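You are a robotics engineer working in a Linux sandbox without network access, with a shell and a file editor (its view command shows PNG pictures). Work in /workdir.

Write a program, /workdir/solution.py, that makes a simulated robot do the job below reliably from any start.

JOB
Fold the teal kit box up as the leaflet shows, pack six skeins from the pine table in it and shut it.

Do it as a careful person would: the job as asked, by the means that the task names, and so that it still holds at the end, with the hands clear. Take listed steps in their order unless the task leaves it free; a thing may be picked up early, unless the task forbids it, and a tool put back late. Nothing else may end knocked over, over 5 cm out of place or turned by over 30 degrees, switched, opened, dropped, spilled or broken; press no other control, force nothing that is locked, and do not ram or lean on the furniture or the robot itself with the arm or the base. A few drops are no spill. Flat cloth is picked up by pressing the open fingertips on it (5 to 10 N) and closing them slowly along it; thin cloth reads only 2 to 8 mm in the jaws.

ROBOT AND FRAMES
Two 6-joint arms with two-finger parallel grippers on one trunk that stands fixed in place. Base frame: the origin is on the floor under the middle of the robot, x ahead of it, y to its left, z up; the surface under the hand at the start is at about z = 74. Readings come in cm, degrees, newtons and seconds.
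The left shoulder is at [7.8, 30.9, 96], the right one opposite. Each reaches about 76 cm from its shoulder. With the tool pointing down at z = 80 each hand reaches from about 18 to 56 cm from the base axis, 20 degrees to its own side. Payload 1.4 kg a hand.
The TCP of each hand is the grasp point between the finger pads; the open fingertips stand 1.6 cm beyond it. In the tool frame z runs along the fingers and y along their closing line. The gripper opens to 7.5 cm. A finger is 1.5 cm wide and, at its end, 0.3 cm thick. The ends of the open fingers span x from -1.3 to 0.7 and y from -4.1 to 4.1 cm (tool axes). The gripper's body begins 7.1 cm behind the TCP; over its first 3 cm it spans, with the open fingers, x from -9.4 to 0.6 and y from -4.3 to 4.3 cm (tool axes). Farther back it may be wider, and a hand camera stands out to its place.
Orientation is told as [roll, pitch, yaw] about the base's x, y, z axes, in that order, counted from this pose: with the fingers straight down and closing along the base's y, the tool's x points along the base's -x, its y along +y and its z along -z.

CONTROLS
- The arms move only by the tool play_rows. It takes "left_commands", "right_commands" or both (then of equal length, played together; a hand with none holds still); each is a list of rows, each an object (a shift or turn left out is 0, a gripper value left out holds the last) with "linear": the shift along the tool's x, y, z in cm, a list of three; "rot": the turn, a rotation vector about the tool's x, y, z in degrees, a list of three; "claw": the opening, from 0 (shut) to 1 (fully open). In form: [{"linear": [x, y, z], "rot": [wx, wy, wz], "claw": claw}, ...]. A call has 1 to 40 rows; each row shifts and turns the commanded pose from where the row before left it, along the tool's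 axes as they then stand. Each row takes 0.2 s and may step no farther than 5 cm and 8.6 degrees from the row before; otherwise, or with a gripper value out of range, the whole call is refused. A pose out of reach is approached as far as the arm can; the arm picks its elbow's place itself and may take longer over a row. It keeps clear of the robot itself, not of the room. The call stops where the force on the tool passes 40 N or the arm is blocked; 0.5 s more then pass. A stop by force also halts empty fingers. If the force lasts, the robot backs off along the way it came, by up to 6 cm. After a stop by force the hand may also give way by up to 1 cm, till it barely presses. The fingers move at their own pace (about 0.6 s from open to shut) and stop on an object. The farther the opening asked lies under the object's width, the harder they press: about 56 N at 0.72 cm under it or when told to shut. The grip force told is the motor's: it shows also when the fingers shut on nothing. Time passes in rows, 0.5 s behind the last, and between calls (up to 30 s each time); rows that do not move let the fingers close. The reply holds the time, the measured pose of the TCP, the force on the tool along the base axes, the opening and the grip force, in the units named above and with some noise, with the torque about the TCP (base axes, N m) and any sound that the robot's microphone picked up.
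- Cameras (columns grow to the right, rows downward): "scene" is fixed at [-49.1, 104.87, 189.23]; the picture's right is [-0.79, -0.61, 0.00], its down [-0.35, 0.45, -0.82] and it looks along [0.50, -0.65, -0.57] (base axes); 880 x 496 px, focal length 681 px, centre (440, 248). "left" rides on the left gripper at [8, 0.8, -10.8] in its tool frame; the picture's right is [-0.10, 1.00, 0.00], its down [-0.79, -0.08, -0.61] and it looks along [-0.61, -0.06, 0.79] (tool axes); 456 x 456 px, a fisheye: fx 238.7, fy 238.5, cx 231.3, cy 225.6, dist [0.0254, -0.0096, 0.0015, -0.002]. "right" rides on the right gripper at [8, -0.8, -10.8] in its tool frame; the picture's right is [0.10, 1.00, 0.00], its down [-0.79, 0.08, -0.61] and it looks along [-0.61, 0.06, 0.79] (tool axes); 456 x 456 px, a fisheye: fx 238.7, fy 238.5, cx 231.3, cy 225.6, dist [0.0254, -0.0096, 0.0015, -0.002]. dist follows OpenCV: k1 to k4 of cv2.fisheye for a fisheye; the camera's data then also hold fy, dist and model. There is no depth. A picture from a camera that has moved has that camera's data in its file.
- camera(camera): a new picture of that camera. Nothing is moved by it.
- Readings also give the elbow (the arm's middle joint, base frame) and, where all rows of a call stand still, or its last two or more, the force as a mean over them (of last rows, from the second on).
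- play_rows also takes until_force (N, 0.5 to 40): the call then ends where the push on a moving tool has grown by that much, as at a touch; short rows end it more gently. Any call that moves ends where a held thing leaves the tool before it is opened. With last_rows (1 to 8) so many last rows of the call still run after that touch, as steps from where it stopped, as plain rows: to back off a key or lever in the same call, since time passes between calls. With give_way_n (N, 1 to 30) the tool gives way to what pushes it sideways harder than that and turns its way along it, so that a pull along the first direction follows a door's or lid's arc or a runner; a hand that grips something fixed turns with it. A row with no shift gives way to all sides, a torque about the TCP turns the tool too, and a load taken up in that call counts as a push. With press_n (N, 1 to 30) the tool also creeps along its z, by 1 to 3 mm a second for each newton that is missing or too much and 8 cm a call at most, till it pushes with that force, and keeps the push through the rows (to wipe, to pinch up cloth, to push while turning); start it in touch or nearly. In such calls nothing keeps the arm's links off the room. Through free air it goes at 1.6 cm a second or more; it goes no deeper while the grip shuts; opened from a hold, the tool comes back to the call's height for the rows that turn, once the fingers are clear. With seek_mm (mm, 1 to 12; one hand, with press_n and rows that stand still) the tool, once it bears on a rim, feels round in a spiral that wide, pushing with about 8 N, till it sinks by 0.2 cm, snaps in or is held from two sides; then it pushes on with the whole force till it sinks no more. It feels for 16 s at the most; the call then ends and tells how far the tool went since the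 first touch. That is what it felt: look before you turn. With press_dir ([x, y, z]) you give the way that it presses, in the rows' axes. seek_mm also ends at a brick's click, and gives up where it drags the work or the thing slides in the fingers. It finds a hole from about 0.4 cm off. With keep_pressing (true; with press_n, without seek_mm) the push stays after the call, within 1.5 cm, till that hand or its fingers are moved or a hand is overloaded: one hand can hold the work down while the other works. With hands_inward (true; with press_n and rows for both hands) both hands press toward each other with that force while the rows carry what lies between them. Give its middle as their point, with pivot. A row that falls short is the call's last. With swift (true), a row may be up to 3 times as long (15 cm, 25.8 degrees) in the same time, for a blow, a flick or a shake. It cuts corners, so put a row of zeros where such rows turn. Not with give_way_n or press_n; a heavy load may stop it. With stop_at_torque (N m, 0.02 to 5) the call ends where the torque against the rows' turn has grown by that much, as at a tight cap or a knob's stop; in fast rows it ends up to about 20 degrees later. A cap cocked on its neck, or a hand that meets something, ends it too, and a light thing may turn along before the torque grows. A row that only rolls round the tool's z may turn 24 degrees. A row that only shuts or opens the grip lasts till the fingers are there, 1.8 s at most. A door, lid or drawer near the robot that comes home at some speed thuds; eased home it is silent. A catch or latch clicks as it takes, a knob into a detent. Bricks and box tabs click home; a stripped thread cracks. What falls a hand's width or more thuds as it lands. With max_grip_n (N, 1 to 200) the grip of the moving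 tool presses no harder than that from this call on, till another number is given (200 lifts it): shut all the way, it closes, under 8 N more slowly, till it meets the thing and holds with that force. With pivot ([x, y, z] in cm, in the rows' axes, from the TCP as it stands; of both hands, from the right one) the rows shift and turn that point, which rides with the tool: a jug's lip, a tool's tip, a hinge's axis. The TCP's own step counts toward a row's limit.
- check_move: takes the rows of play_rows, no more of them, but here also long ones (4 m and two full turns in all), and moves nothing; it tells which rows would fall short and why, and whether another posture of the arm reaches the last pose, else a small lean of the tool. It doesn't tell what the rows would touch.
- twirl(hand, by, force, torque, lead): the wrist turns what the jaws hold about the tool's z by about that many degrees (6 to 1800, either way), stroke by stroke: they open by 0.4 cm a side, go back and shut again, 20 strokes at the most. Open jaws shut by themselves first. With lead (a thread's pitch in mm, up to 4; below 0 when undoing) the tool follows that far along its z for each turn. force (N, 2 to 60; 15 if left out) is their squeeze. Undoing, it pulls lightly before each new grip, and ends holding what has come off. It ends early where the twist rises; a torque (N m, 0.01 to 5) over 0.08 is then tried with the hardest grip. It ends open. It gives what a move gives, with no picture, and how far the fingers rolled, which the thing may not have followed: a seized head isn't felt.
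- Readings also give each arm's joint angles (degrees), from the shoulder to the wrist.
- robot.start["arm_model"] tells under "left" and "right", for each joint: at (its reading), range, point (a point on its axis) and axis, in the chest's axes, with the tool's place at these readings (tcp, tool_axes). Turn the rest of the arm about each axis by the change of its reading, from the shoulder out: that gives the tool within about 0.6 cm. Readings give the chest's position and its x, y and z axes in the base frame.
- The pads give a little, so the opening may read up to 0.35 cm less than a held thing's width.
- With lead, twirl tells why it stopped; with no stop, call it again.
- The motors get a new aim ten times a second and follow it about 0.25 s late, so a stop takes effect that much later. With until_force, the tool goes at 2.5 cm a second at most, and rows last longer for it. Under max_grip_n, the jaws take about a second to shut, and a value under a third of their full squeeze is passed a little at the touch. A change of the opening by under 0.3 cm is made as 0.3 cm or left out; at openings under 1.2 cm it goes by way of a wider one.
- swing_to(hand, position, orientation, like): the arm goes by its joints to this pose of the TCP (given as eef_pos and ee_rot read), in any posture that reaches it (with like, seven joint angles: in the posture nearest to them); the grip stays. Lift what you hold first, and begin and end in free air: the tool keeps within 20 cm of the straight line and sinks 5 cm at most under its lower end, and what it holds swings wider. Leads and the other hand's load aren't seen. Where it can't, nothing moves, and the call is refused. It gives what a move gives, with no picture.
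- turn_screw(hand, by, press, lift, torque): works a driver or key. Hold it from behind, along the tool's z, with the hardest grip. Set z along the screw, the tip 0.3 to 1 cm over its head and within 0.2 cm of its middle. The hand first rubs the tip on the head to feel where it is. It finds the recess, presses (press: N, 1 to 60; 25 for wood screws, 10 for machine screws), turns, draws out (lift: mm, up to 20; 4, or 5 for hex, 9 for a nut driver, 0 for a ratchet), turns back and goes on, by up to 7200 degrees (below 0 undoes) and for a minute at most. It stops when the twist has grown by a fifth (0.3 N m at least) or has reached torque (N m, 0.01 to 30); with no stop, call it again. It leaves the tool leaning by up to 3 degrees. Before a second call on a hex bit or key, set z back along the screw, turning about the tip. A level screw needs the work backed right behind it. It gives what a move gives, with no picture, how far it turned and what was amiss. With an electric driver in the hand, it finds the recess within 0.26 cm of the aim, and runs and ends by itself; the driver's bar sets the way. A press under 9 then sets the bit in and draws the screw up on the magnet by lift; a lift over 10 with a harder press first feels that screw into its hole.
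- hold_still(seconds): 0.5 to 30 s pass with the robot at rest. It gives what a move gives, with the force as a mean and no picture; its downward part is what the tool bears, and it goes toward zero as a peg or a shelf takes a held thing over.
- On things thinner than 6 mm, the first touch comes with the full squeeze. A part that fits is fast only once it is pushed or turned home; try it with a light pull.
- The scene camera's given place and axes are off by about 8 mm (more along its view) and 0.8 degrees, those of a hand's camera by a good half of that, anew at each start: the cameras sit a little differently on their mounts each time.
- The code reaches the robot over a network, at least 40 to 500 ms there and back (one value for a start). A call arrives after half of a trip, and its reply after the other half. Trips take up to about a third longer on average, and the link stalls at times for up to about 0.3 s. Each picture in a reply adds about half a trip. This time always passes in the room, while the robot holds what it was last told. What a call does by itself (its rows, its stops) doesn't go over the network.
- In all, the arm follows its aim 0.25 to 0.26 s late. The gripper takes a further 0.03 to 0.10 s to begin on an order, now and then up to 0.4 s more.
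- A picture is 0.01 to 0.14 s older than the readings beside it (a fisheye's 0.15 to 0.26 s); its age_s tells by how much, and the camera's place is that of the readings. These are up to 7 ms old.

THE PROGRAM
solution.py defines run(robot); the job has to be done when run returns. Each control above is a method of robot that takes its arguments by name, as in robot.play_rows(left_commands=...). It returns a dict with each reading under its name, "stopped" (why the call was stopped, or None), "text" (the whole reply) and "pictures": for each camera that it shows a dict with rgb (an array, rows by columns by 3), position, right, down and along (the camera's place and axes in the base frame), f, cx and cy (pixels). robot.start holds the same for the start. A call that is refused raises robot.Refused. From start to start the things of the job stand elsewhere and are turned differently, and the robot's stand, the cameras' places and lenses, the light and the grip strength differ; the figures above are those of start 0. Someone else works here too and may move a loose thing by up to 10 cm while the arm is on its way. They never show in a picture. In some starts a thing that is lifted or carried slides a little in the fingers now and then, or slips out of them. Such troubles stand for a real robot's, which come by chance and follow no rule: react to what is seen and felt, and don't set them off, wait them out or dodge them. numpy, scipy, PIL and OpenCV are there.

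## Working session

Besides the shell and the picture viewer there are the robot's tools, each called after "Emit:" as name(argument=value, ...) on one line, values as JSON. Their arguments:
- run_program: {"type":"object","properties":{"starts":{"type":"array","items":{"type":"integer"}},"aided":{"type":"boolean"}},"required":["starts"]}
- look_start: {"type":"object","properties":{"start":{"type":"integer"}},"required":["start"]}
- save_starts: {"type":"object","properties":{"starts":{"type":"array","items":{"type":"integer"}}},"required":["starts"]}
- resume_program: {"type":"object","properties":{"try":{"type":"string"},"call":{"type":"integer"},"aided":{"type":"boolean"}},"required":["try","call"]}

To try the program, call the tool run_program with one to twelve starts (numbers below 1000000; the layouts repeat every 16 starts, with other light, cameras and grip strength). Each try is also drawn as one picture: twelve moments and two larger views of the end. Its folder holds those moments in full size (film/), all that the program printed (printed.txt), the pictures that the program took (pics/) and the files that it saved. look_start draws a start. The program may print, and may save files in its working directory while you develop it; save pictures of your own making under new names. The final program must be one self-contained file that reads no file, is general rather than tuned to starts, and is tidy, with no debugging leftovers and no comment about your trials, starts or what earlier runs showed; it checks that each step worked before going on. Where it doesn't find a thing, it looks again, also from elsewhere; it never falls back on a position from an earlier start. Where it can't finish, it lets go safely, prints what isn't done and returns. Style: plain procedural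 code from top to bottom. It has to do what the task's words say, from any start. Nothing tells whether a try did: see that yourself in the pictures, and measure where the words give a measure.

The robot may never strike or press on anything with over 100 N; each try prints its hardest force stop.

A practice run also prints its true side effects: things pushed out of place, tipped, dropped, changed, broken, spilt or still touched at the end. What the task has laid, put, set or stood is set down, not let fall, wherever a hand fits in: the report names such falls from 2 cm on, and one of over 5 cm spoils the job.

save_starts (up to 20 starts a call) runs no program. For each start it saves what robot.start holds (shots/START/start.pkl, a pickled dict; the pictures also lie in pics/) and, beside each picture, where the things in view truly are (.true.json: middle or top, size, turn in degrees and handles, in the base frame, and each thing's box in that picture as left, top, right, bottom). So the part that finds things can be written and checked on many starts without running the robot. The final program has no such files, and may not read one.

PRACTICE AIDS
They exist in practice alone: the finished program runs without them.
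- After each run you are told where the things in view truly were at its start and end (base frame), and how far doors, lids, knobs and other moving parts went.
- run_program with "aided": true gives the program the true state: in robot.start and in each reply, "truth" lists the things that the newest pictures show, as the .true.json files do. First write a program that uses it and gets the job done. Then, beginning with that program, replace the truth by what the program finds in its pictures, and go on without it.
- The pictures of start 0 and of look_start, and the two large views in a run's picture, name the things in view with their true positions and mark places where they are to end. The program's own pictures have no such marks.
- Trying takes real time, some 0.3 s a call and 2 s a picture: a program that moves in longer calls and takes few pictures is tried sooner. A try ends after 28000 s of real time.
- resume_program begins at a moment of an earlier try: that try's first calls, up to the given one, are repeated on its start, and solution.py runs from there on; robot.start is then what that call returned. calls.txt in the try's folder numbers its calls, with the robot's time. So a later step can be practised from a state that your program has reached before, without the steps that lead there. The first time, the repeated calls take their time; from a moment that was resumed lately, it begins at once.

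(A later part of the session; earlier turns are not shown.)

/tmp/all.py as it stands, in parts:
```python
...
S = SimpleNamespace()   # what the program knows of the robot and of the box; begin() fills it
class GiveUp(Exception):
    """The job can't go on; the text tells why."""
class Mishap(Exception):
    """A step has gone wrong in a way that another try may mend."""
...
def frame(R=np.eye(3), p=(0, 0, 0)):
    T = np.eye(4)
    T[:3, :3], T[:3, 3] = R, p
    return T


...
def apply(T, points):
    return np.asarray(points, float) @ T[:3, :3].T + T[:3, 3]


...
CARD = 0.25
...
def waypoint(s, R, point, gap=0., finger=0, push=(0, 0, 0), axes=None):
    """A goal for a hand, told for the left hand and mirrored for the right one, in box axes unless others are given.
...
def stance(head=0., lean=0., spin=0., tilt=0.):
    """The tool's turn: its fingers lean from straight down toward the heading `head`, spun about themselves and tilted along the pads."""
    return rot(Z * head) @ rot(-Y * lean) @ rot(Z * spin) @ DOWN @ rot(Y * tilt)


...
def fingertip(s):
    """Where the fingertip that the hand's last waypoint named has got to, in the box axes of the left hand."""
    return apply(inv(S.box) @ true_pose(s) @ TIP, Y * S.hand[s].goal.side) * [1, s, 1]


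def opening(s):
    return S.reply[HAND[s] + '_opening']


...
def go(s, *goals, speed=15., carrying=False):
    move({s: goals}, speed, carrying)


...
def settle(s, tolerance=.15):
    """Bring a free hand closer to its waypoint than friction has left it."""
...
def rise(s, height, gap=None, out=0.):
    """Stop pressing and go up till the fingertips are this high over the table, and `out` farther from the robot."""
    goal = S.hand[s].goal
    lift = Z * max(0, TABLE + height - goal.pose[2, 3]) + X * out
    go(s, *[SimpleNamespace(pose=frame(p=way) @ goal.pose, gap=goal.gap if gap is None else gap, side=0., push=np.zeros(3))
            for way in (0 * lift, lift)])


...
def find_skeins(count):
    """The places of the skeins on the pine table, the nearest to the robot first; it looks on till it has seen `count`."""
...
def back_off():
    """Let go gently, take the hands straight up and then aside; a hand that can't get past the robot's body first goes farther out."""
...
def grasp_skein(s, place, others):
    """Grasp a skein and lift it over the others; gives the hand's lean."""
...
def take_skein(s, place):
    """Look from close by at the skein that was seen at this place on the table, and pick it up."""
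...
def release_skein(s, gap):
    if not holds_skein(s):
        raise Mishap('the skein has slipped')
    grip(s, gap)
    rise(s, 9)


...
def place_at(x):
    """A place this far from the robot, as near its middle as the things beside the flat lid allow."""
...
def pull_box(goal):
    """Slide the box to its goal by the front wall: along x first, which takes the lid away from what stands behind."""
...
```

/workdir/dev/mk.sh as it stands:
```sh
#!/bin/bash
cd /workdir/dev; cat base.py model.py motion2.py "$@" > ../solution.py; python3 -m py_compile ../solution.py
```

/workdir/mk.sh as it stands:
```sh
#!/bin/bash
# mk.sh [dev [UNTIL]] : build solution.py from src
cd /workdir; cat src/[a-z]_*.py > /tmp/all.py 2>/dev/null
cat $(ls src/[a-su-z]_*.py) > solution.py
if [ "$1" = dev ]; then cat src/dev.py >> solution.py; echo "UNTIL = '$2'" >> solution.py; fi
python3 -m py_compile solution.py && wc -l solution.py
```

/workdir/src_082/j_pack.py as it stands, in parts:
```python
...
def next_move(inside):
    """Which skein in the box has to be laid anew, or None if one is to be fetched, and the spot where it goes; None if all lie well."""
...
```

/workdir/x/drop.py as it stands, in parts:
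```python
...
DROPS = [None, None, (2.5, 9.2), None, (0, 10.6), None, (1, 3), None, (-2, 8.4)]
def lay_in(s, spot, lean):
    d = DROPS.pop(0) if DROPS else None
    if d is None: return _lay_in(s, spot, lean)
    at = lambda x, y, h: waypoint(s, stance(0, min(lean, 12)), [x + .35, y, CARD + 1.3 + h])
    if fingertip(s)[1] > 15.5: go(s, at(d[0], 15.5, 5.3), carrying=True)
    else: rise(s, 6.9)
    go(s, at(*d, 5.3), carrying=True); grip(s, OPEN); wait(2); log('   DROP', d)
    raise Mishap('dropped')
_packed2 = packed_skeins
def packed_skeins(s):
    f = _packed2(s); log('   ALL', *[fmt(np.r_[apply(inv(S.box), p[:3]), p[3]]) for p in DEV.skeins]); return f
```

```bash
cd /workdir; cat src/a_geometry.py src/b_card.py src/e_seeing.py
```

```text
"""Fold the teal kit box as its leaflet shows, pack six skeins in it and shut it.

Lengths are in cm, angles in degrees and forces in N. A hand is named by its side s: 1 is the left one, -1 the right one.
Box axes: the origin is on the table under the middle of the floor panel, x runs toward the lid and y to the left.
"""
from contextlib import suppress
from types import SimpleNamespace

import cv2
import numpy as np
from scipy.ndimage import binary_fill_holes, distance_transform_edt, label, map_coordinates
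from scipy.optimize import least_squares, linear_sum_assignment
from scipy.spatial import KDTree
from scipy.spatial.transform import Rotation

TABLE = 74.0
HAND = {1: 'left', -1: 'right'}
X, Y, Z = np.eye(3)

S = SimpleNamespace()   # what the program knows of the robot and of the box; begin() fills it


class GiveUp(Exception):
    """The job can't go on; the text tells why."""


class Mishap(Exception):
    """A step has gone wrong in a way that another try may mend."""


# ------------------------------------------------------------------ frames

def sind(a):
    return np.sin(np.radians(a))


def cosd(a):
    return np.cos(np.radians(a))


def unit(v):
    return v / np.maximum(np.linalg.norm(v, axis=-1, keepdims=True), 1e-9)


def rot(vector):
    """The matrix of a rotation vector."""
    return cv2.Rodrigues(np.radians(np.array(vector, float)))[0]


def rotvec(R):
    return Rotation.from_matrix(R).as_rotvec(degrees=True)


def frame(R=np.eye(3), p=(0, 0, 0)):
    T = np.eye(4)
    T[:3, :3], T[:3, 3] = R, p
    return T


def nudge(v):
    """The frame of a shift v[:3] and a turn v[3:]."""
    return frame(rot(v[3:6]), v[:3])


def hinge(vector, point):
    """The frame of a turn about a point."""
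    R = rot(vector)
    return frame(R, point - R @ point)


def on_table(x, y, heading=0.):
    return frame(rot(Z * heading), [x, y, TABLE])


def heading_of(T):
    return np.degrees(np.arctan2(T[1, 0], T[0, 0]))


def inv(T):
    return frame(T[:3, :3].T, -T[:3, :3].T @ T[:3, 3])


def apply(T, points):
    return np.asarray(points, float) @ T[:3, :3].T + T[:3, 3]


def blend(A, B, share):
    turn = rotvec(A[:3, :3].T @ B[:3, :3])
    return frame(A[:3, :3] @ rot(turn * share), A[:3, 3] + (B[:3, 3] - A[:3, 3]) * share)


# ------------------------------------------------------------------ arms

DOWN = np.diag([-1., 1., -1.])
TIP = frame(p=[0, 0, 1.6])          # from the TCP to the point between the fingertips
JOINTS = [0, 1, 3, 4, 5, 6]         # the readings that are real joints
STRAIGHTEST = 30                    # the elbow is kept bent, for near full stretch the arm is unsteady


def arm_model(start, s):
    model = start['arm_model'][HAND[s]]
    chest = frame(np.array(start['chest axes']).T, start['chest position'])
    tool = frame(Rotation.from_matrix(np.array(model['tool_axes']).T).as_matrix(), model['tcp'])
    limits = np.array(model['range'], float)[JOINTS]
    limits[2, 0] = STRAIGHTEST
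    return SimpleNamespace(at=np.array(model['at'])[JOINTS], range=limits, tool=chest @ tool,
                           point=apply(chest, np.array(model['point'])[JOINTS]),
                           axis=unit(np.array(model['axis'])[JOINTS] @ chest[:3, :3].T))


def chain(s, q):
    """The pose of the TCP at these joint angles, and a point on each joint's axis, and the axes."""
    arm, T, points, axes = S.arm[s], np.eye(4), [], []
    for axis, point, angle in zip(arm.axis, arm.point, q - arm.at):
        points.append(apply(T, point))
        axes.append(T[:3, :3] @ axis)
        T = T @ hinge(axis * angle, point)
    return T @ arm.tool, np.array(points), np.array(axes)


def joints_for(s, goal):
    """The joint angles for a pose of the TCP, whatever the joints' ranges; the elbow is straight if it is too far."""
    def flat(v):
        return complex(v[2], v[0])

    T0, p, a = S.straight[s]
    wrist0 = np.array([p[4, 0], p[5, 1], p[5, 2]])
    wrist = apply(goal @ inv(T0), wrist0) - p[0]
    turn = np.degrees(np.arctan2(wrist[1], wrist[0]))
    pitch, yaw, roll = Rotation.from_matrix(rot(-Z * turn) @ goal[:3, :3] @ T0[:3, :3].T).as_euler('YZX', degrees=True)
    upper, fore = flat(p[2] - p[1]), flat(p[3] - p[2])
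    span = complex(wrist[2], np.hypot(*wrist[:2])) - flat(p[1] - p[0]) - flat(wrist0 - p[3]) * np.exp(1j * np.radians(pitch))
    cosine = (abs(span) ** 2 - abs(upper) ** 2 - abs(fore) ** 2) / (2 * abs(upper) * abs(fore))
    bend = np.arccos(np.clip(cosine, -1, 1)) - np.angle(fore / upper)
    lean, bend = np.degrees([np.angle(span / (upper + fore * np.exp(1j * bend))), bend])
    return np.array([turn * a[0, 2], lean, 90 + bend, pitch - lean - bend, 90 + yaw * a[4, 2], roll * a[5, 0]])


def read_pose(reply, s):
    turn = Rotation.from_euler('xyz', reply[HAND[s] + '_ee_rot'], degrees=True).as_matrix()
    return frame(turn @ DOWN, reply[HAND[s] + '_eef_pos'])


# ------------------------------------------------------------------ the card

CARD = 0.25


def panel_table():
    """For each panel: its parent, a point on its crease, the way from the crease into it, and its outline when flat."""
    def whole(*half):
        return list(half) + [(x, -y) for x, y in half[::-1]]

    table = {'floor': (None, None, None, whole((-6.9, 9.65), (6.9, 9.65))),
             'front': ('floor', (-6.9, 0), (-1, 0), whole((-11.6, 9.65), (-6.9, 9.65))),
             'rim': ('front', (-11.6, 0), (-1, 0), whole((-12.3, 9.35), (-11.6, 9.35))),
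             'inner': ('rim', (-12.3, 0), (-1, 0), whole((-16.75, 3.65), (-17, 3.8), (-17, 6.8), (-16.75, 6.95), (-16.75, 9.2), (-12.3, 9.35))),
             'back': ('floor', (6.9, 0), (1, 0), whole((6.9, 9.65), (11.6, 9.65))),
             'lid': ('back', (11.6, 0), (1, 0), whole((11.6, 9.3), (24.4, 9.3))),
             'flap': ('lid', (24.4, 0), (1, 0), whole((24.4, 8.7), (28.2, 7.6)))}
    for s in HAND:
        for name, parent, at, way, outline in (
                ('side', 'floor', (0, 9.65), (0, 1), [(-6.55, 14.35), (6.55, 14.35), (6.55, 9.65), (-6.55, 9.65)]),
                ('front ear', ('side', s), (-6.55, 0), (-1, 0), [(-12.4, 13.2), (-10.8, 14.2), (-6.55, 14.2), (-6.55, 9.95), (-12.4, 9.95)]),
                ('back ear', ('side', s), (6.55, 0), (1, 0), [(6.55, 14.2), (10.3, 14.2), (11.9, 13.2), (11.9, 9.95), (6.55, 9.95)]),
                ('wing', 'lid', (0, 9.3), (0, 1), [(12.3, 9.3), (12.3, 9.8), (13.6, 11.4), (16.4, 13.1), (22.3, 13.1), (23.8, 9.7), (23.8, 9.3)])):
            table[name, s] = (parent, (at[0], s * at[1]), (way[0], s * way[1]), [(x, s * y) for x, y in outline][::s])
    return table


PANELS = panel_table()
INDEX = {name: k for k, name in enumerate(PANELS)}


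def cell(points):
    """Row and column of points of the flat blank in BLANK."""
    return tuple(np.clip(np.rint((np.moveaxis(np.asarray(points)[..., :2], -1, 0) + 32) * 20), 0, 1279).astype(int))


def draw_blank():
    """A map of the flat blank that holds each panel's index, and -1 off the card."""
    blank = np.full((1280, 1280), -1, np.int16)
    for name, panel in PANELS.items():
        cv2.fillPoly(blank, [np.column_stack(cell(panel[3])[::-1]).astype(np.int32)], INDEX[name])
    return blank


BLANK = draw_blank()


def sample_edges():
    """Points along the panels' outlines: their panel, place, outward normal, and whether the card is cut there."""
    rows = []
    for name, panel in PANELS.items():
        outline = np.array(panel[3])
        for a, b in zip(outline, np.roll(outline, -1, 0)):
            length = np.linalg.norm(b - a)
            normal = np.array([a[1] - b[1], b[0] - a[0]]) / length
            count = int(length / .7) if length > 1 else 0
            rows += [[INDEX[name], *(a + (b - a) * (k + .7) / (count + .4)), 0, *normal, 0] for k in range(count)]
    rows = np.array(rows)
    return SimpleNamespace(panel=rows[:, 0].astype(int), point=rows[:, 1:4], normal=rows[:, 4:7],
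                           cut=BLANK[cell(rows[:, 1:4] + .12 * rows[:, 4:7])] < 0)


def sample_faces():
    """Points spread over the panels."""
    grid = np.array([(x, y, CARD / 2) for x in np.arange(-16, 28, 1.35) for y in np.linspace(-13.4, 13.4, 19)])
    grid = grid[BLANK[cell(grid)] >= 0]
    return SimpleNamespace(panel=BLANK[cell(grid)], point=grid)


EDGES, FACES = sample_edges(), sample_faces()


def panel_frames(angles):
    """For each panel the frame that takes points of the flat blank to where they are with the creases at these angles."""
    frames = [np.eye(4)]
    for name, (parent, at, way, _) in list(PANELS.items())[1:]:
        fold = hinge(np.array([way[1], -way[0], 0]) * angles.get(name, 0), np.array([*at, CARD / 2]))
        frames.append(frames[INDEX[parent]] @ fold)
    return np.array(frames)


def placed(frames, panels, points, shift=1):
    """Where points of the flat blank (or directions, with shift 0) are on the folded card."""
    return np.einsum('nij,nj->ni', frames[panels, :3, :3], points) + shift * frames[panels, :3, 3]


def carried_by(crease):
    """The indices of the panels that turn with a crease."""
    names = [crease]
    for name, panel in PANELS.items():
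        if panel[0] in names:
            names.append(name)
    return [INDEX[name] for name in names]


def card_distance(frames, eye, targets, own=None):
    """How far from the eye the rays toward the targets meet the card, apart from each target's own panel."""
    starts = np.einsum('pji,pj->pi', frames[:, :3, :3], eye - frames[:, :3, 3])
    ways = np.einsum('pji,nj->npi', frames[:, :3, :3], unit(targets - eye))
    far = (CARD / 2 - starts[:, 2]) / (ways[..., 2] + 1e-9)
    panels = np.arange(len(frames))
    hit = (far > 0) & (BLANK[cell(starts + ways * far[..., None])] == panels)
    if own is not None:
        hit &= own[:, None] != panels
    return np.where(hit, far, np.inf).min(1)

# ------------------------------------------------------------------ looking

CALIBRATION_VIEWS = [((-1, 6, 20), (-90, 6, 0)), ((5, -3, 18), (-90, 40, 0)), ((9, 2, 16), (-90, 15, -30)), ((-4, 4, 16), (0, 0, -135)),
                     ((2, 0, 10), (-125, 25, 98)), ((0, 3, 14), (-90, 38, 90)), ((0, 12, 16), (-90, 8, 90))]
CARD_HUE = np.array([.465, 1, 1])      # the card's red, green and blue in white light
TOUCH_HEIGHT = .14      # where fingertips are read that press lightly on the card
SKEIN_VIEWS = [((-4, 23, 19), (0, 0, 0)), ((11, 17, 17), (-15, 12, 0)), ((-7, 20, 17), (0, -10, 35)), ((6, 6, 18), (-30, 15, 0))]


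def photo(s):
    return S.robot.camera(camera=HAND[s])['pictures'][HAND[s]]


def picture(s):
    """A new picture from a hand that has come to rest, and the true frame of its camera."""
    for _ in range(4):
        view = make_view(photo(s), S.hand[s].gain)
        if np.linalg.norm((read_pose(S.reply, s) @ S.lens[s] - view.pose)[:3, 3]) < .15:
            break
        wait(.5)
    return view, true_pose(s) @ S.hand[s].mount @ S.lens[s]


def balance(s):
    """Undo the colour cast of a hand's camera, by the hue that it gives the card."""
    view = picture(s)[0]
    if view.card.mean() > .03:
        colour = np.median(view.rgb[view.card], 0)
        S.hand[s].gain *= CARD_HUE * colour[1] / colour


def sound(fit):
    return fit.matched >= 25 and fit.share > .5 and fit.astray < .05 and fit.spread[:2].max() < .35


def find_box(view, camera, angles, doubt, spans, panels=None):
    """Fit the box to a picture, near where it was or else anywhere around; None if it isn't found."""
    for wide in (False, True):
        box = S.box @ search_box(view, inv(S.box) @ camera, angles, 18, 48) if wide else S.box
        fit = fit_card(view, inv(box) @ camera, angles, doubt, spans, panels=panels)
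        if sound(fit):
            fit.box = box @ fit.box
            return fit
    return None


def fit_hands(sights, touches):
    """Set the errors of both arms and the box's place from sights of the flat blank and touches on it; gives the worst misfit."""
    def misses(v):
        rows = []
        for s, error in zip(HAND, v[3:].reshape(2, 15)):
            def pose(q):
                return frame(p=error[6:9]) @ chain(s, q + error[:6])[0]

            for sight in sights[s]:
                E = inv(pose(sight.joints) @ nudge(error[9:])) @ on_table(*v[:3]) @ sight.camera @ inv(S.lens[s])
                rows.append(np.r_[E[:3, 3] / .1, rotvec(E[:3, :3]) / .22])
            rows += [[((pose(joints) @ TIP)[2, 3] - TABLE - TOUCH_HEIGHT) / .05] for joints in touches[s]]
            ahead = np.array([0, 15, 100, 65, 90, 0])
            rows += [error[:6] / [.6, .6, .8, 2.5, 2, 3], error[9:] / [.4, .4, .4, .25, .25, .25],
                     np.r_[(pose(ahead) - chain(s, ahead)[0])[:3, 3] / .4, error[6:9] / 2]]
        return np.concatenate(rows)

    best = least_squares(misses, np.r_[S.box[:2, 3], heading_of(S.box), np.zeros(30)], max_nfev=8)
    S.box = on_table(*best.x[:3])
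    for s, error in zip(HAND, best.x[3:].reshape(2, 15)):
        S.hand[s].offset, S.hand[s].shift, S.hand[s].mount = error[:6], error[6:9], nudge(error[9:])
        start_afresh(s)
    return np.abs(best.fun).max() * .1


def map_table(sights):
    """Set S.room: how far each point of MAP is from the table's edges and from what stands on it, skeins apart."""
    votes = np.zeros(MAP.shape[:2])
    for sight in sights:
        bare = cv2.morphologyEx(np.uint8(sight.view.wood | sight.view.red), cv2.MORPH_CLOSE, np.ones((5, 5)))
        votes += lookup(bare, pixels(sight.view, S.box @ sight.camera, MAP))
    blank = cv2.dilate(np.uint8(BLANK[cell(apply(inv(S.box), MAP))] >= 0), np.ones((7, 7)))
    free = cv2.morphologyEx(blank | (votes >= np.maximum(1, .35 * cv2.dilate(votes, np.ones((13, 13))))), cv2.MORPH_OPEN, np.ones((9, 9)))
    parts = label(free)[0]
    S.room = distance_transform_edt(binary_fill_holes(parts == np.bincount(parts[free > 0]).argmax())) * MAP_STEP


def touch_floor(s):
    """Set the shut fingertips lightly on the flat blank; gives the joint angles that are read there."""
    def at(z, down=0.):
        return waypoint(s, stance(-90, 8, 90), [-3, 6, z], push=-down * Z)

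    travel(s, at(9))
    go(s, at(2), at(.2), at(-.2, 3.5), speed=6)
    joints = true_joints(s) - S.hand[s].offset
    rise(s, 9)
    home(s)
    return joints


def calibrate():
    """Look at the flat blank from several sides and touch it, to learn where it lies and how far off the arms' readings are."""
    for _ in range(3):
        sights = {s: [] for s in HAND}
        for s in HAND:
            for point, turn in CALIBRATION_VIEWS:
                travel(s, waypoint(s, stance(*turn), point, OPEN, axes=MIDDLE))
                if not sights[s]:
                    balance(s)
                view, camera = picture(s)
                fit = find_box(view, camera, {}, (.01, .01, 2, 4), (30, 20, 12, 8, 5, 3, 2.5, 2.5))
                if fit:
                    S.box = fit.box
                    sights[s].append(SimpleNamespace(view=view, camera=fit.camera, joints=true_joints(s) - S.hand[s].offset))
            home(s)
        if min(map(len, sights.values())) >= 5 and fit_hands(sights, {s: [] for s in HAND}) < .8:
            fit_hands(sights, {s: [touch_floor(s)] for s in HAND})
            return map_table(sights[1] + sights[-1])
    raise GiveUp('the flat box was not found')


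def make_out(view, camera, angles, free):
    """Fit the box's place and the free creases to a picture, beginning with these angles; None if that doesn't work."""
    loose = [k for crease in free for k in carried_by(crease)]
    base = find_box(view, camera, angles, (1.5, 4, .1, .2), (14, 9, 6, 4, 2.5), [k for k in INDEX.values() if k not in loose])
    if not base:
        return None
    eye = inv(base.box) @ camera
    for crease in free:
        guess, tries = angles.get(crease, 0), np.arange(-51, 130, 3.)
        angles[crease] = tries[np.argmax([agreement(view, eye, {**angles, crease: a}) - abs(a - guess) / 60 for a in tries])]
    fit = fit_card(view, eye, angles, (.3, 1, .1, .2), (4, 3, 2.5), free)
    fit.box = base.box @ fit.box
    return fit if sound(fit) else None


def look(s, free=(), states=({},), unsure=3):
    """Bring the box's place and the free creases up to date from a hand's picture; tells whether that worked.

    states are the ways in which the box may be folded by now, the likeliest first; the picture decides between them.
    """
    view, camera = picture(s)
    fits = [make_out(view, camera, {**S.angles, **state}, sorted(free, key=INDEX.get)) for state in states]
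    fit = max(filter(None, fits), key=lambda fit: agreement(view, fit.camera, fit.angles) + 3 * (fit is fits[0]), default=None)
    if not fit or max(fit.unsure.values(), default=0) > unsure:
        return False
    S.box, S.angles = fit.box, fit.angles
    return True


BOX_VIEWS = [((0, 8, 18), (-90, 6, 0)), ((-4, 10, 18), (-90, 5, 55)), ((4, 10, 17), (-90, 12, -25)), ((-6, 2, 17), (0, 0, 0))]


def inspect(s, free=(), states=({},)):
    """Look at the box from above with one hand, from one place after another if need be; the other hand has to be away."""
    card = np.concatenate([placed(panel_frames({**S.angles, **state}), EDGES.panel, EDGES.point) for state in states])
    higher = max(0, card[card[:, 0] < 12, 2].max() - 13)
    for unsure in (3, 10):
        for point, turn in BOX_VIEWS:
            axes = on_table(np.clip(S.box[0, 3], 34, 42), np.clip(S.box[1, 3], -6, 8))
            travel(s, waypoint(s, stance(*turn), point + Z * higher, OPEN, axes=axes))
            if look(s, free, states, unsure):
                return
    raise GiveUp('the box could not be made out')


def in_box(point):
    """Whether a point in box axes is over the box's floor."""
    return np.all(np.abs(point[:2]) < [6.9, 9.65])


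def loose_skeins(view, camera):
    """The skeins in a picture that lie on the pine table."""
    return [p for p in skeins_in(view, camera)
            if on_map(S.room, [p])[0] > .5 and np.linalg.norm(p - camera[:3, 3]) < 55 and not in_box(apply(inv(S.box), p))]


def find_skeins(count):
    """The places of the skeins on the pine table, the nearest to the robot first; it looks on till it has seen `count`."""
    found = []
    for point, turn in SKEIN_VIEWS * 2:
        for s in HAND:
            travel(s, waypoint(s, stance(*turn), point, OPEN, axes=MIDDLE))
            found += [p for p in loose_skeins(*picture(s)) if all(np.linalg.norm(p - known) > 3.5 for known in found)]
            home(s)
        if len(found) >= count:
            break
    return sorted(found, key=lambda p: p[0])


def packed_skeins(s):
    """Look into the box from two places; gives the middle of each skein's underside, in box axes."""
    inspect(s)
    eyes, tops = [], []
    for y in (6, -3):
        travel(s, waypoint(s, stance(), [4.5, y, 16], OPEN))
        view, camera = picture(s)
        eye = inv(S.box) @ camera
        ways = rays(view, eye, cores_in(view))
        eyes.append(eye[:3, 3])
        tops.append(eye[:3, 3] + ways * (CARD + SKEIN_HEIGHT - eye[2, 3]) / ways[:, 2:])
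    home(s)
    found = []
    for first in tops[0]:
        second = min(tops[1], key=lambda p: np.linalg.norm(p - first), default=first)
        shares = np.linalg.lstsq(np.column_stack([first - eyes[0], eyes[1] - second]), eyes[1] - eyes[0], rcond=None)[0]
        found.append(eyes[0] + shares[0] * (first - eyes[0]) if np.linalg.norm(first - second) < 2 else first)
    return [top - Z * SKEIN_HEIGHT for top in found if in_box(top)]
```

```bash
cd /workdir; cat src/h_front.py src/z_run.py; echo; grep -h -B1 'grip:[0-9]*<release_skein' runs/0[89]*_start*/log.txt | grep lay_in | awk '{split($5,e,","); z=e[3]+0; h[sprintf("%.1f",z)]++} END{for(k in h) print k, h[k]}' | sort -n
```

```text
# ------------------------------------------------------------------ the front wall

def tip_box(s, end, top, goal):
    """Take the box by a side wall and tip it over its front (-1) or back (1) crease, so that the table folds that wall."""
    grasp, tilt = ([1.5, 9.8, 1.9], 11) if end < 0 else ([2.5, 9.75, 2.2], -38)

    def at_wall(above, gap, tipped=0.):
        axes = blend(S.box, goal, min(1, tipped / 40)) @ hinge(Y * end * tipped, X * end * 6.9)
        return waypoint(s, stance(tilt=tilt), grasp + Z * above, gap, 0, rot(-Y * end * tipped) @ -Z * min(tipped / 3, 5.5), axes)

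    travel(s, at_wall(8, 4))
    confirm_place(s)
    go(s, at_wall(0, 4))
    go(s, at_wall(0, .6), speed=5)
    grip(s)
    route = [at_wall(0, 0, tipped) for tipped in np.linspace(0, top, 9)]
    go(s, *route, speed=8, carrying=True)
    wait(5)
    go(s, *route[::-1], speed=8, carrying=True)
    grip(s, 4)
    let_go(s)


def near_hand():
    return 1 if S.place[1, 3] > 0 else -1


def start_front():
    def tip():
        shift_box(s, S.place)
        tip_box(s, -1, 45, frame(p=1.5 * X) @ S.place)

    s = near_hand()
    work('the front wall could not be started', tip, lambda: folded(s, {'front': 21}, 17), 5)


def at_front(s, x, z, gap, finger, push=(0, 0), tilt=-10):
    """A waypoint with the jaws across the front wall; finger 1 is the inner one."""
    return waypoint(s, stance(0, 0, -90, tilt), [x, 5.5, z], gap, finger, (push[0], 0, push[1]))


def lift_front(s):
    """Raise the front wall, with the rim and the inner wall still in line with it, by the edge of the inner wall."""
    def at_edge(angle, *push):
        z = 9.85 * sind(angle) - 1.7
        return at_front(s, -6.9 - 9.85 * cosd(angle), z, 3, -1, push, np.interp(z, [2, 6], [0, -10]))

    now = S.angles['front']
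    travel(s, at_front(s, -17.4, 9, 3, -1))
    confirm_place(s)
    go(s, at_front(s, -17.4, 9.85 * sind(now) - 1.7, 3, -1, tilt=0))
    go(s, at_edge(now, 0, 0), at_edge(now + 2, 3, 2), speed=5)
    go(s, *[at_edge(angle, 3, np.interp(angle, [35, 80], [3, 0])) for angle in np.linspace(now + 8, 92, 9)], speed=8)
    wait(4)
    go(s, at_edge(70, 0, 0), at_front(s, -14.3, 7, 3, -1), at_front(s, -14.3, 10, 3, -1))


def roll_front(s):
    """Push the front wall upright and roll the inner wall over it with one finger, while the other comes to lie before it."""
    def rolling(angle, onward, inward, gap):
        push = onward * cosd(angle) - inward * sind(angle), -onward * sind(angle) - inward * cosd(angle)
        return at_front(s, -6.9 + 4.4 * sind(angle) - .3 * cosd(angle), 4.83 + 4.4 * cosd(angle) + .1 * sind(angle), gap, 1, push)

    travel(s, at_front(s, -14.3, 10, 0, 1))
    go(s, at_front(s, -14.3, 6.4, 0, 1))
    go(s, at_front(s, -12.6, 7, 0, 1), at_front(s, -10.2, 8.6, 0, 1, (1.5, 0)), rolling(0, 2.5, 0, 0), speed=8)
    for step in ((20, 5.5, 1.5, 0), (45, 5.5, 1.5, 2.2), (70, 5.5, .5, 4.8), (90, 5.5, 0, 5.1)):
        go(s, rolling(*step), speed=6)


def catch_front(s):
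    """With the inner wall already rolled over, push the front wall upright and bring the other finger over the inner wall."""
    travel(s, at_front(s, -11.5, 10, OPEN, -1))
    go(s, at_front(s, -11.5, 3.2, OPEN, -1))
    go(s, *[at_front(s, -7.1 - 4.1 * cosd(angle), 4.1 * sind(angle), OPEN, -1, (3, 0)) for angle in (50, 70, 90)], speed=6)
    go(s, at_front(s, -7.2, 4.3, OPEN, -1, (2, 0)), at_front(s, -7.2, 4.3, 4.7, -1, (2, 0)), speed=4)


def squeeze_front(s):
    """Squeeze the two walls together low down, which slides the tabs over the floor to their slots."""
    for x, z, gap, down in ((-7.3, 3.4, 4.6, 6), (-7.3, 2.5, 4.2, 7), (-7.25, 1.7, 3.6, 6)):
        go(s, at_front(s, x, z, gap, -1, (0, -down)), speed=6)
    for down in np.arange(5, 20, 2.5):
        go(s, at_front(s, -7.25, 1.2, 2.9, -1, (0, -down)), speed=6)
        if fingertip(s)[2] < 1.35:      # held higher up, the tabs jam on the floor
            break
    low = fingertip(s)[2]
    go(s, at_front(s, -7.1, low, 1.2, -1), speed=3)
    grip(s)
    wait(2)
    if opening(s) > 1.1:
        go(s, at_front(s, -6.55, low + .7, 0, 0, (0, 4)), speed=3)
        wait(1)
    go(s, at_front(s, -6.55, low, 0, 0), speed=3)


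def press_rim(s):
    """Press on the rim, at one spot after another, till the tabs click into their slots; the other hand lets the walls go meanwhile."""
    def at(z, down=0.):
        return waypoint(s, stance(-90, 30, 90), [x, 6, z], push=-down * Z)

    for x, hardest in ((-6.1, 24), (-5.7, 24), (-6.3, 30)):
        grip(-s, 0, 15)
        rise(s, 8)
        go(s, at(8), at(6.2))
        go(s, at(5.1, 2), speed=2.5)
        go(s, at(5.1, 18))
        grip(-s, 2.2)
        for down in (18, hardest):
            if fingertip(s)[2] > 4.4:
                go(s, at(5, down))
                wait(1)
            if S.clicks:
                return


def lock_front():
    def fold():
        S.clicks = 0
        shift_box(-s, S.place)
        hold_floor(-s, 5.5, 3, 24, (-110, 32, 75))
        if S.angles['front'] < 40:
            lift_front(s)
        if S.angles.get('inner', 0) < 25:
            roll_front(s)
        else:
            catch_front(s)
        squeeze_front(s)
        press_rim(-s)
        let_go(-s)
        let_go(s)

    def check():
        states = [dict(front=front, rim=rim, inner=inner) for front, rim, inner in ((89.5, 80, 99), (52, 55, 55), (52, 55, 5), (35, 0, 0))]
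        inspect(-s, ['front'], states)
        home(-s)
        return S.clicks > 0 and S.angles['front'] > 82

    s = -near_hand()
    work('the inner wall is not locked', fold, check, 4)
    S.angles.update(front=89.5, rim=80, inner=99)
# ------------------------------------------------------------------ the job

def begin(robot):
    S.robot, S.reply, S.clicks = robot, robot.start, 0
    S.arm = {s: arm_model(robot.start, s) for s in HAND}
    S.straight = {s: chain(s, np.array([0, 0, 90, 0, 90, 0])) for s in HAND}
    S.hand = {s: SimpleNamespace(offset=np.zeros(6), shift=np.zeros(3), mount=np.eye(4), gain=np.ones(3), way=np.zeros(6),
                                 goal=SimpleNamespace(gap=OPEN)) for s in HAND}
    S.lens = {s: inv(read_pose(robot.start, s)) @ make_view(robot.start['pictures'][HAND[s]]).pose for s in HAND}
    S.box, S.angles = MIDDLE, {}
    for s in HAND:
        start_afresh(s)


def get_ready():
    for s in HAND:
        home(s)
    calibrate()
    S.place = working_place()
    make_room(S.place)


def fold_sides():
    s = first_side()
    fold_side(s)
    shift_box(s, S.place)
    fold_side(-s)


def fold_front_ears():
    for s in HAND:
        fold_ear(s, 'front ear', bend_front_ear)


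STEPS = [(get_ready, 'making room'), (fold_sides, 'the sides'), (fold_front_ears, 'the front ears'),
         (start_front, 'the front wall'), (lock_front, 'the inner wall'), (fold_back_ears, 'the back ears'),
         (start_back, 'the back wall'), (fold_left_wing, 'the left wing'), (fold_right_wing, 'the right wing'), (fold_flap, 'the flap'),
         (pack, 'packing'), (shut, 'shutting the lid')]


def run(robot):
    begin(robot)
    for k, (step, _) in enumerate(STEPS):
        try:
            step()
        except (GiveUp, Mishap, robot.Refused, ValueError) as reason:
            print(f'Stopped: {reason}. Not done: ' + ', '.join(name for _, name in STEPS[k:]) + '.')
            back_off()
            return

-0.2 1
-0.1 18
0.0 66
0.1 91
0.2 63
0.3 29
0.4 9
0.5 1
0.6 1
0.8 1
3.3 1
```

```bash
cd /workdir; for f in runs/0[89][025]_start*/log.txt; do awk -v f=$f '/MARK fold_flap/{m=1} m&&/LOOK.*packed_skeins/{b=$5} m&&/SKEINS/{split(b,B,","); lo=99; for(i=2;i<=NF;i++){split($i,p,","); d=p[2]-B[2]; if(d<0)d=-d; if(d<lo){lo=d; w=$i}} print f, b, lo, w; exit}' $f; done | sed 's/runs.//; s/.log.txt//' | sort -k3 -n | head -40
```

```text
090_start70 34.5,-0.1,-0.2 15.8 40.8,15.7
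082_start21 34.6,0.3,1.5 17.6 53.3,17.9
085_start53 34.5,0.4,0.5 17.6 53.5,18.0
090_start69 34.6,0.1,1.0 17.9 53.4,18.0
082_start20 34.8,0.3,0.5 19.1 29.6,19.4
085_start52 34.7,0.2,0.9 19.6 36.2,19.8
090_start62 34.5,0.3,1.3 19.6 52.7,19.9
090_start64 34.5,0.3,1.8 19.6 29.6,19.9
082_start30 34.3,-0.1,0.5 19.9 52.9,19.8
085_start56 34.5,0.1,1.1 19.9 29.6,20.0
082_start22 34.5,0.1,1.1 20 29.6,20.1
090_start60 34.5,-0.1,0.8 20 43.2,19.9
082_start24 34.6,-0.1,0.2 20.1 36.6,20.0
090_start68 34.9,-0.1,-0.1 20.2 29.7,20.1
090_start66 34.5,-0.1,0.2 20.3 29.9,20.2
082_start18 34.5,0.2,1.0 20.4 29.9,20.6
085_start54 34.5,-0.1,0.2 20.6 43.0,20.5
085_start50 34.3,-0.2,0.2 20.8 30.0,20.6
085_start55 34.4,0.1,0.5 21 23.3,-20.9
082_start23 34.5,0.2,1.7 21.2 23.3,-21.0
090_start71 34.4,0.2,1.6 21.2 23.4,-21.0
085_start51 34.6,0.3,1.5 21.3 48.0,21.6
090_start67 34.6,0.3,1.1 21.3 47.9,21.6
082_start19 34.6,0.1,0.6 21.4 48.1,21.5
082_start27 34.5,4.6,0.5 22.1 50.5,26.7
085_start59 34.6,4.5,-0.1 22.3 50.4,26.8
090_start65 34.4,-0.3,0.1 22.3 51.8,-22.6
085_start47 34.3,0.1,0.6 22.8 38.4,-22.7
090_start63 34.6,0.2,1.0 22.9 38.4,-22.7
085_start58 34.5,1.0,-0.3 23.2 30.6,-22.2
082_start26 34.6,1.1,0.4 23.5 30.4,-22.4
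082_start29 34.7,0.2,1.2 23.5 53.7,23.7
085_start57 34.5,0.2,0.8 23.5 43.0,23.7
082_start25 34.5,0.2,0.9 23.6 43.0,23.8
090_start61 34.6,0.1,1.2 23.7 53.7,23.8
```

```bash
cd /workdir; cat src/i_back.py; cat src/k_shut.py
```

```text
# ------------------------------------------------------------------ the back ears and the back wall

def place_at(x):
    """A place this far from the robot, as near its middle as the things beside the flat lid allow."""
    def drawback(y):
        around = on_map(S.room, apply(on_table(x, y), EDGES.point[EDGES.point[:, 0] > 7])).min()
        return 3 * max(0, 2.5 - around) + .1 * abs(y)

    return on_table(x, min(np.arange(-5, 7.1, .5), key=drawback))


def at_front_wall(s, above, gap, down=0., box=None):
    """The waypoint with the jaws across the locked front wall near its end, or this far above."""
    return waypoint(s, stance(-90, 37), [-6.35, 7, 3 + above], gap, 0, -down * Z, box)


def take_front(s):
    travel(s, at_front_wall(s, 7, 4))
    confirm_place(s)
    go(s, at_front_wall(s, 0, 4))
    go(s, at_front_wall(s, 0, 1.2), speed=5)
    grip(s, 0, 25)
    if not .5 < opening(s) < 1.5:
        raise Mishap('the front wall is not in the jaws')


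def hold_front(s):
    take_front(s)
    go(s, at_front_wall(s, 0, 0, 4))


def release_front(s):
    go(s, at_front_wall(s, 0, 0), at_front_wall(s, 0, 3.5), at_front_wall(s, 7, 3.5))
    home(s)


def pull_box(goal):
    """Slide the box to its goal by the front wall: along x first, which takes the lid away from what stands behind."""
    def slide():
        take_front(s)
        corner = on_table(min(goal[0, 3], S.box[0, 3]), S.box[1, 3] if goal[0, 3] < S.box[0, 3] else goal[1, 3])
        go(s, at_front_wall(s, 0, 0, 0, corner), at_front_wall(s, 0, 0, 0, goal), speed=5)
        S.box = goal
        release_front(s)

    s = 1 if S.box[1, 3] + goal[1, 3] < 0 else -1
    if S.box[0, 3] < 28 and S.angles.get('lid', 0) < 10:        # the front wall is too near the robot's body for a hand
        shift_box(s, goal)
    bring(s, slide, goal)


def bend_back_ear(s):
    now = S.angles['back ear', s]
    hold_front(-s)
    travel(s, at_ear(s, 1, now, 4.5, 9))
    go(s, at_ear(s, 1, now, 4.5))
    twist_ear(s, 1, now)
    release_front(-s)


def fold_back_ears():
    S.angles.update({(name, s): 90 for s in HAND for name in ('side', 'front ear')})
    S.place = place_at(36.5)
    for s in HAND:
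        pull_box(S.place)
        fold_ear(s, 'back ear', bend_back_ear)


def start_back():
    def tip():
        pull_box(S.place)
        tip_box(s, 1, 62, frame(p=-5.5 * X) @ S.place)

    s = near_hand()
    work('the back wall could not be started', tip, lambda: folded(s, {'back': 24}, 15))


# ------------------------------------------------------------------ the wings and the flap

def on_panel(s, name, angles, point, way, gap=0.):
    """The waypoint with the jaws across a panel at a point of the flat blank, the fingers lying along the heading `way` in it."""
    F, along = panel_frames(angles)[INDEX[name]], np.array([cosd(way), sind(way), 0])
    return waypoint(s, F[:3, :3] @ np.array([np.cross(along, Z), -Z, along]).T, apply(F, [*point, CARD / 2]), gap)


def twist_wing(s):
    """Raise the back wall and the lid with a finger behind the wing, then pinch the wing and turn it in."""
    def behind(x, z, push=(0, 0)):
        return waypoint(s, stance(-90, 45), [x, 11.8, z], OPEN, 1, (push[0], 0, push[1]))

    def raising(angle, onward, up):
        return behind(6.9 + 16.2 * cosd(angle), 16.2 * sind(angle) - 2.2, (-onward, up))

    def pinching(back, wing, gap=0., point=(20.7, 12.2)):
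        return on_panel(s, ('wing', 1), {'back': back, ('wing', 1): wing}, point, -130, gap)

    now = S.angles['back']
    x = 8.2 + 16.4 * cosd(now)
    travel(s, behind(x, 17))
    go(s, behind(x, 16.2 * sind(now) - 2.2))
    go(s, raising(now, 0, 0), raising(now + 2, 2, 1.5), speed=5)
    go(s, *[raising(angle, 2, np.interp(angle, [35, 75], [2, 0])) for angle in np.linspace(now + 8, 92, 9)], speed=8)
    wait(5)
    go(s, pinching(90, 0, .8), speed=5)
    grip(s)
    if opening(s) < .08:
        raise Mishap('the wing is not in the jaws')
    go(s, *[pinching(np.interp(wing, [0, 50, 90, 120], [90, 75, 75, 85]), wing) for wing in np.linspace(0, 110, 9)], speed=8)
    wait(5)
    go(s, *[pinching(back, wing) for back, wing in ((78, 95), (72, 80), (68, 63), (55, 63))], speed=8)
    go(s, pinching(55, 63, 2.5), pinching(55, 63, 2.5, (23.5, 16)), speed=8)
    let_go(s, 21)


def nip_wing(s):
    """Raise the lid by its flap with one finger, and squeeze the wing against the lid with the other."""
    def hook(x, y, z, slant, gap=OPEN, lean=0, inward=0):
        """x and y give the straight edge of the finger that is behind the lid."""
        return waypoint(s, stance(0, lean, 90 - slant), [x + .7 * sind(slant), y + .7 * cosd(slant), z], gap, -1, -inward * Y)

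    def nip(inside, width, slant, inward=0):
        """The other finger's edge is `inside` the wing's crease, and `width` before the lid."""
        gap = (width + .25) / cosd(slant)
        return hook(7, 9.3 - inside - gap * sind(slant), 13.8, slant, gap, 0, inward)

    x, z = 8.4 + 21.3 * cosd(S.angles['back']), 21.3 * sind(S.angles['back'])
    travel(s, hook(x - 8, 8, z + 7, 55, lean=15))
    go(s, hook(x, 7, z + 2, 55, lean=15), hook(x + .7, 7, z - 2.2, 55, lean=15))
    go(s, hook(17, 7, 14.5, 55, lean=8), hook(12, 7, 14.5, 55), hook(7, 7.4, 13.8, 58), speed=10)
    go(s, nip(-2.6, 2.4, 58), speed=5)
    for step in ((0, 2.4, 50, 1), (2, 2.4, 40, 2), (4, 2.4, 28, 2), (4.8, 2.3, 18, 2)):
        go(s, nip(*step), speed=5)
    go(s, nip(4.8, 1.4, 8, 1), speed=3)
    wait(5)
    go(s, nip(4, 4.5, 12), nip(1.5, 5.5, 35), hook(7, 7, 13.8, 50), speed=8)
    go(s, hook(12, 7, 14.5, 50), hook(17, 7, 15.5, 50, lean=8), hook(x - 2, 7, z + 3, 50, lean=15), hook(x - 8, 8, z + 7, 50, lean=15), speed=10)
    home(s)


def with_front_held(s, action):
    pull_box(S.place)
    hold_front(-s)
    action(s)
    release_front(-s)


def fold_wing(s):
    wing = 'wing', s
    work(f'the {HAND[s]} wing could not be started', lambda: with_front_held(s, twist_wing), lambda: folded(s, {wing: 61, 'back': 44}, 48))
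    work(f'the {HAND[s]} wing is not folded in', lambda: with_front_held(s, nip_wing), lambda: folded(s, {wing: 92, 'back': 44}, 87))


def fold_left_wing():
    S.place = place_at(32)
    fold_wing(1)


def fold_right_wing():
    fold_wing(-1)


def twist_flap(s):
    """Raise the lid by its flap, pinch the flap and turn it in. It is left springy, for it holds the lid by pressing on the wall."""
    def behind(x, z, lean):
        return waypoint(s, rot(-Y * lean) @ stance(-90, 15), [x, 5.5, z], 5, 1)

    def pinching(back, flap, gap=0., x=26.):
        return on_panel(s, 'flap', {'back': back, 'flap': flap}, (x, 5.5), -165, gap)

    x, z = 8.4 + 21.3 * cosd(S.angles['back']), 21.3 * sind(S.angles['back'])
    travel(s, behind(x - 6, z + 7, 15))
    go(s, behind(x, z + 2, 15), behind(x + .5, z - 2.2, 15))
    go(s, behind(17, 16, 8), behind(12, 18, 0), behind(7.2, 19.1, 0), speed=10)
    go(s, pinching(90, 0, .8), speed=5)
    grip(s)
    if opening(s) < .08:
        raise Mishap('the flap is not in the jaws')
    go(s, *[pinching(np.interp(flap, [0, 40, 95], [90, 65, 38]), flap) for flap in np.linspace(0, 95, 10)], speed=8)
    wait(5)
    go(s, *[pinching(44, flap) for flap in np.linspace(95, 55, 5)], speed=8)
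    go(s, pinching(44, 55, 3), pinching(44, 55, 3, 32), speed=8)
    home(s)


def fold_flap():
    s = near_hand()
    work('the flap is not folded', lambda: with_front_held(s, twist_flap), lambda: folded(s, {'flap': 54, 'back': 44}, 44))


# ------------------------------------------------------------------ shutting the lid

BACK = 89       # a lid that is pushed forward first stands the back wall up, and only then bends at its own crease
TUCKED = 105    # the flap's angle that takes its edge past the inner wall


def at_corner(s, slope, flap, behind, radius, onward=0., down=1., gap=None, tilt=None, spin=0.):
    """The waypoint with one fingertip on the lid, `behind` the flap's crease, and the other on the flap, `radius` beyond it.

    slope is the lid's angle from where it lay flat; the fingers press with `onward` toward its own crease and `down` on its face.
    """
    back = min(BACK, slope - 5)
    frames = panel_frames({'back': back, 'lid': slope - back, 'flap': flap})
    far, near = apply(frames[INDEX['lid']], [24.4 - behind, .5, -.15]), apply(frames[INDEX['flap']], [24.4 + radius, .5, -.05])
    tilt = np.degrees(np.arctan2(far[2] - near[2], far[0] - near[0])) if tilt is None else tilt
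    push = frames[INDEX['lid'], :3, :3] @ [-onward, 0, down]
    return waypoint(s, rot(-Y * tilt) @ stance(-90, 25, spin), far, np.linalg.norm(far - near) if gap is None else gap, 1, push)


def over_lid(s, x, z, lean, down=0.):
    return waypoint(s, rot(-Y * lean) @ stance(-90, 25), [x, .5, z], OPEN, 1, -down * Z)


def behind_box(s, off=0., onward=0., y=-1.2):
    """The waypoint with shut fingertips on the back wall, or this far off it."""
    return waypoint(s, stance(-115, 54, 51), [7.4 + off, y, 3.7], 0, 0, -onward * X)


def confirm_way(s):
    """A hand that the lid holds up or pushes aside ends the try."""
    x, _, z = S.box[:3, :3].T @ (true_pose(s) @ TIP - S.hand[s].goal.pose)[:3, 3]
    if abs(x) > 2.2 or z > 1:
        raise Mishap('the lid does not follow the hand')


def take_corner(s):
    """Push the lid forward with one finger, and bring the other one down on the flap."""
    x, _, z = apply(panel_frames(S.angles)[INDEX['lid']], [24.4, 0, 0]) + 1.4 * X
    now, flap = S.angles['back'] + S.angles.get('lid', 0), S.angles['flap'] + 3
    if now < 80:
        travel(s, over_lid(s, x - 3, z + 9, 15))
        go(s, over_lid(s, x, z + 5, 15), over_lid(s, x + .3, z - 1.8, 10))
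        go(s, *[at_corner(s, slope, flap, behind, 2.4, 0, 1, OPEN, tilt)
                for slope, behind, tilt in ((now + 6, 2.2, 8), (max(70, now + 8), 1.8, 0), (90, 1.4, -10))], speed=10)
    else:
        travel(s, over_lid(s, x, z + 6, -12))
        go(s, over_lid(s, x, z - 1, -15), speed=8)
    go(s, at_corner(s, 115, flap, .9, 2.4, 0, 1, OPEN, -20, 30), speed=10)
    go(s, at_corner(s, 115, flap, .9, 2.4, 0, 1, 3.4, -20, 30), speed=2.5)
    go(s, at_corner(s, 115, flap, .9, 2.4, 0, 1, 3.1, -20), speed=5)
    confirm_way(s)
    go(s, at_corner(s, 115, flap + 8, 1.2, 2.1, 1), at_corner(s, 115, 85, 2, 2.7, 3, .3), at_corner(s, 115, 96, 2.8, 2.6, 4.3, .3), speed=4)


def get_behind(s):
    """Let go of the front wall and go round the box to its back, with the wrist kept clear of what stands farther off."""
    go(s, at_front_wall(s, 0, 0), at_front_wall(s, 0, 2), at_front_wall(s, 0, 2), at_front_wall(s, 2.5, 2), speed=8)
    go(s, waypoint(s, stance(-90, 45), [-4, 15, 8], 2), waypoint(s, stance(-70, 45, 10), [11, 13, 7]),
       waypoint(s, stance(-85, 50, 30), [11, 3, 5]), behind_box(s, 1.6, 0, -.5), speed=12)
    go(s, behind_box(s, 0, 1), speed=4)


def press_lid(s):
    """Press the lid down level with one fingertip, and give its creases time to set."""
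    for down in range(2, 11, 2):
        go(s, over_lid(s, -1.8, 5.1, -10, down), speed=3)
        if fingertip(s)[2] < 5.25:
            break
    wait(7)
    go(s, over_lid(s, -1.8, 6, -10), speed=3)


def flap_angle(s):
    """How far the flap is bent, reckoned from the fingertips on the lid and the flap, and from those on the back wall."""
    near, far = apply(inv(S.box) @ true_pose(s) @ TIP, np.outer([-s, s], Y * opening(s) / 2)) @ [1, 0, 1j]
    root = fingertip(-s)[0] - .45 + 4.8j
    along = np.exp(1j * (np.angle(far - root) + .3 / abs(far - root)))
    return np.angle((near - root) / along - 12.8, deg=True)


def tuck_flap(s):
    """Lower the lid while the push on the flap is trimmed to keep it bent, till the flap's edge is behind the inner wall."""
    def lower(slope, flap, onward, down=.7, radius=2.3, gap=None, tilt=None):
        move({s: [at_corner(s, slope, flap, 3.7, radius, onward, down, gap, tilt)], -s: [behind_box(-s, 0, .8 * onward)]}, speed=5)
        confirm_way(s)

    onward = 4
    lower(128, 90, onward)
    for _ in range(3):
        for slope in (138, 146, 151, 155, 158):
            lower(slope, TUCKED, onward)
            onward += np.clip((TUCKED - flap_angle(s)) / 15, -1.5, .8)
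        lower(167, TUCKED, onward, 1.5)
        if fingertip(s)[2] < 7.5:
            lower(167, 90, 1, 2.5)
            return lower(168, 85, 0, 3, 1, 5.2, -10)     # takes the near fingertip away
        onward += 1
    raise Mishap('the flap does not go in')


def close_lid(s):
    """One hand bends the flap in while it lowers the lid. The other holds the box, first by its front and then from behind."""
    pull_box(S.place)
    hold_front(-s)
    take_corner(s)
    get_behind(-s)
    tuck_flap(s)
    press_lid(s)
    go(-s, behind_box(-s, 2, 0, -.5), waypoint(-s, stance(-85, 50, 30), [11, 3, 6]), waypoint(-s, stance(-70, 45, 10), [10, 13, 10]))
    home(-s)
    let_go(s, 19)


def shut():
    def close():
        if S.angles['back'] + S.angles.get('lid', 0) < 150:
            return close_lid(1)
        travel(1, over_lid(1, -1.8, 13, -10))
        press_lid(1)
        let_go(1, 19)

    def check():
        wait(10)
        inspect(1, ['back', 'lid'], [dict(back=88, lid=91, flap=88), dict(back=51, lid=50, flap=58), dict(back=48, lid=15, flap=54)])
        home(1)
        return S.angles['back'] > 76 and S.angles['back'] + S.angles['lid'] > 174

    work('the lid is not shut', close, check, 5)
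```

```bash
cd /workdir; python3 - <<'E'
p='src/j_pack.py'; t=open(p).read()
old=t[t.index("def lay_in("):]
new='''def lay_in(s, spot, lean):
    """Carry the held skein over the side wall and set it down on the box's floor, leaning as nearly as may be as it was taken."""
    def at(x, y, height):
        return waypoint(s, stance(0, lean), [x + .35, y, CARD + 1.3 + height])

    x, y, taken = spot[0], s * spot[1], S.hand[s].goal
    lean = np.clip(lean, 12 if x > 0 else 0, min(22, 2.5 * (S.box[0, 3] + x - 27)))
    if fingertip(s)[1] > 15.5:
        go(s, at(x, 15.5, 5.3), carrying=True)
    else:
        rise(s, 6.9)
    way_back = at(x, y, 5.3), S.hand[s].goal, taken
    go(s, at(x, y, 5.3), carrying=True)
    go(s, at(x, y, 3), speed=8, carrying=True)
    settle(s)
    go(s, at(x, y, -.1), speed=5, carrying=True)
    if fingertip(s)[2] > 3:
        go(s, *way_back, carrying=True)
        raise Mishap('something keeps the skein off the floor')
    release_skein(s, opening(s) + 1)


def crowding(place):
    """By how much a skein on the table is too near the box's place for a hand to come down on it beside the open lid."""
    return max(0, 18.5 - abs(place[1] - S.place[1, 3]))


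def fetch_skein(missing, spot):
    """Pick up the handiest skein for a spot; gives the hand and its lean. One that is near the box comes last, and the box gives way."""
    S.skeins = find_skeins(missing)
    if not S.skeins:
        raise GiveUp(f'only {6 - missing} skeins were found')
    place = max(S.skeins, key=lambda p: p[0] + 40 * ((p[1] - S.box[1, 3]) * spot[1] > 0) - 100 * (crowding(p) > 1.5))
    s = 1 if place[1] > S.box[1, 3] else -1
    pull_box(frame(p=-s * crowding(place) * Y) @ S.place)
    return s, take_skein(s, place)


def pack():
    S.place, s = place_at(34.5), 1
    for _ in range(16):
        try:
            pull_box(S.place)
            inside = packed_skeins(s)
            plan = next_move(inside)
            if plan is None:
                return
            k, spot = plan
            if k is None:
                s, lean = fetch_skein(6 - len(inside), spot)
            else:
                s = 1 if inside[k][1] > 0 else -1
                lean = grasp_skein(s, apply(S.box, inside[k]), apply(S.box, np.delete(inside, k, 0)))
            lay_in(s, spot, lean)
            rise(s, 14)
        except Mishap:
            back_off()
    raise GiveUp('six skeins could not be laid in the box')
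'''
open(p,'w').write(t.replace(old,new))
E
./mk.sh dev one; cat x/drop.py; cat exp.sh; sed -n 564,568p runs/090_start65/calls.txt | cut -c1-150
```

```text
1909 solution.py
_lay_in = lay_in
DROPS = [None, None, (2.5, 9.2), None, (0, 10.6), None, (1, 3), None, (-2, 8.4)]
def lay_in(s, spot, lean):
    d = DROPS.pop(0) if DROPS else None
    if d is None: return _lay_in(s, spot, lean)
    at = lambda x, y, h: waypoint(s, stance(0, min(lean, 12)), [x + .35, y, CARD + 1.3 + h])
    if fingertip(s)[1] > 15.5: go(s, at(d[0], 15.5, 5.3), carrying=True)
    else: rise(s, 6.9)
    go(s, at(*d, 5.3), carrying=True); grip(s, OPEN); wait(2); log('   DROP', d)
    raise Mishap('dropped')
_packed2 = packed_skeins
def packed_skeins(s):
    f = _packed2(s); log('   ALL', *[fmt(np.r_[apply(inv(S.box), p[:3]), p[3]]) for p in DEV.skeins]); return f
#!/bin/bash
# exp.sh FILE : dev build with FILE appended (its run() overrides)
cd /workdir; ./mk.sh dev >/dev/null; cat $1 >> solution.py; python3 -m py_compile solution.py && wc -l solution.py
564 1027.1 s camera
565 1031.2 s play_rows
566 1032.1 s swing_to
567 1035.3 s play_rows
568 1035.5 s camera
```

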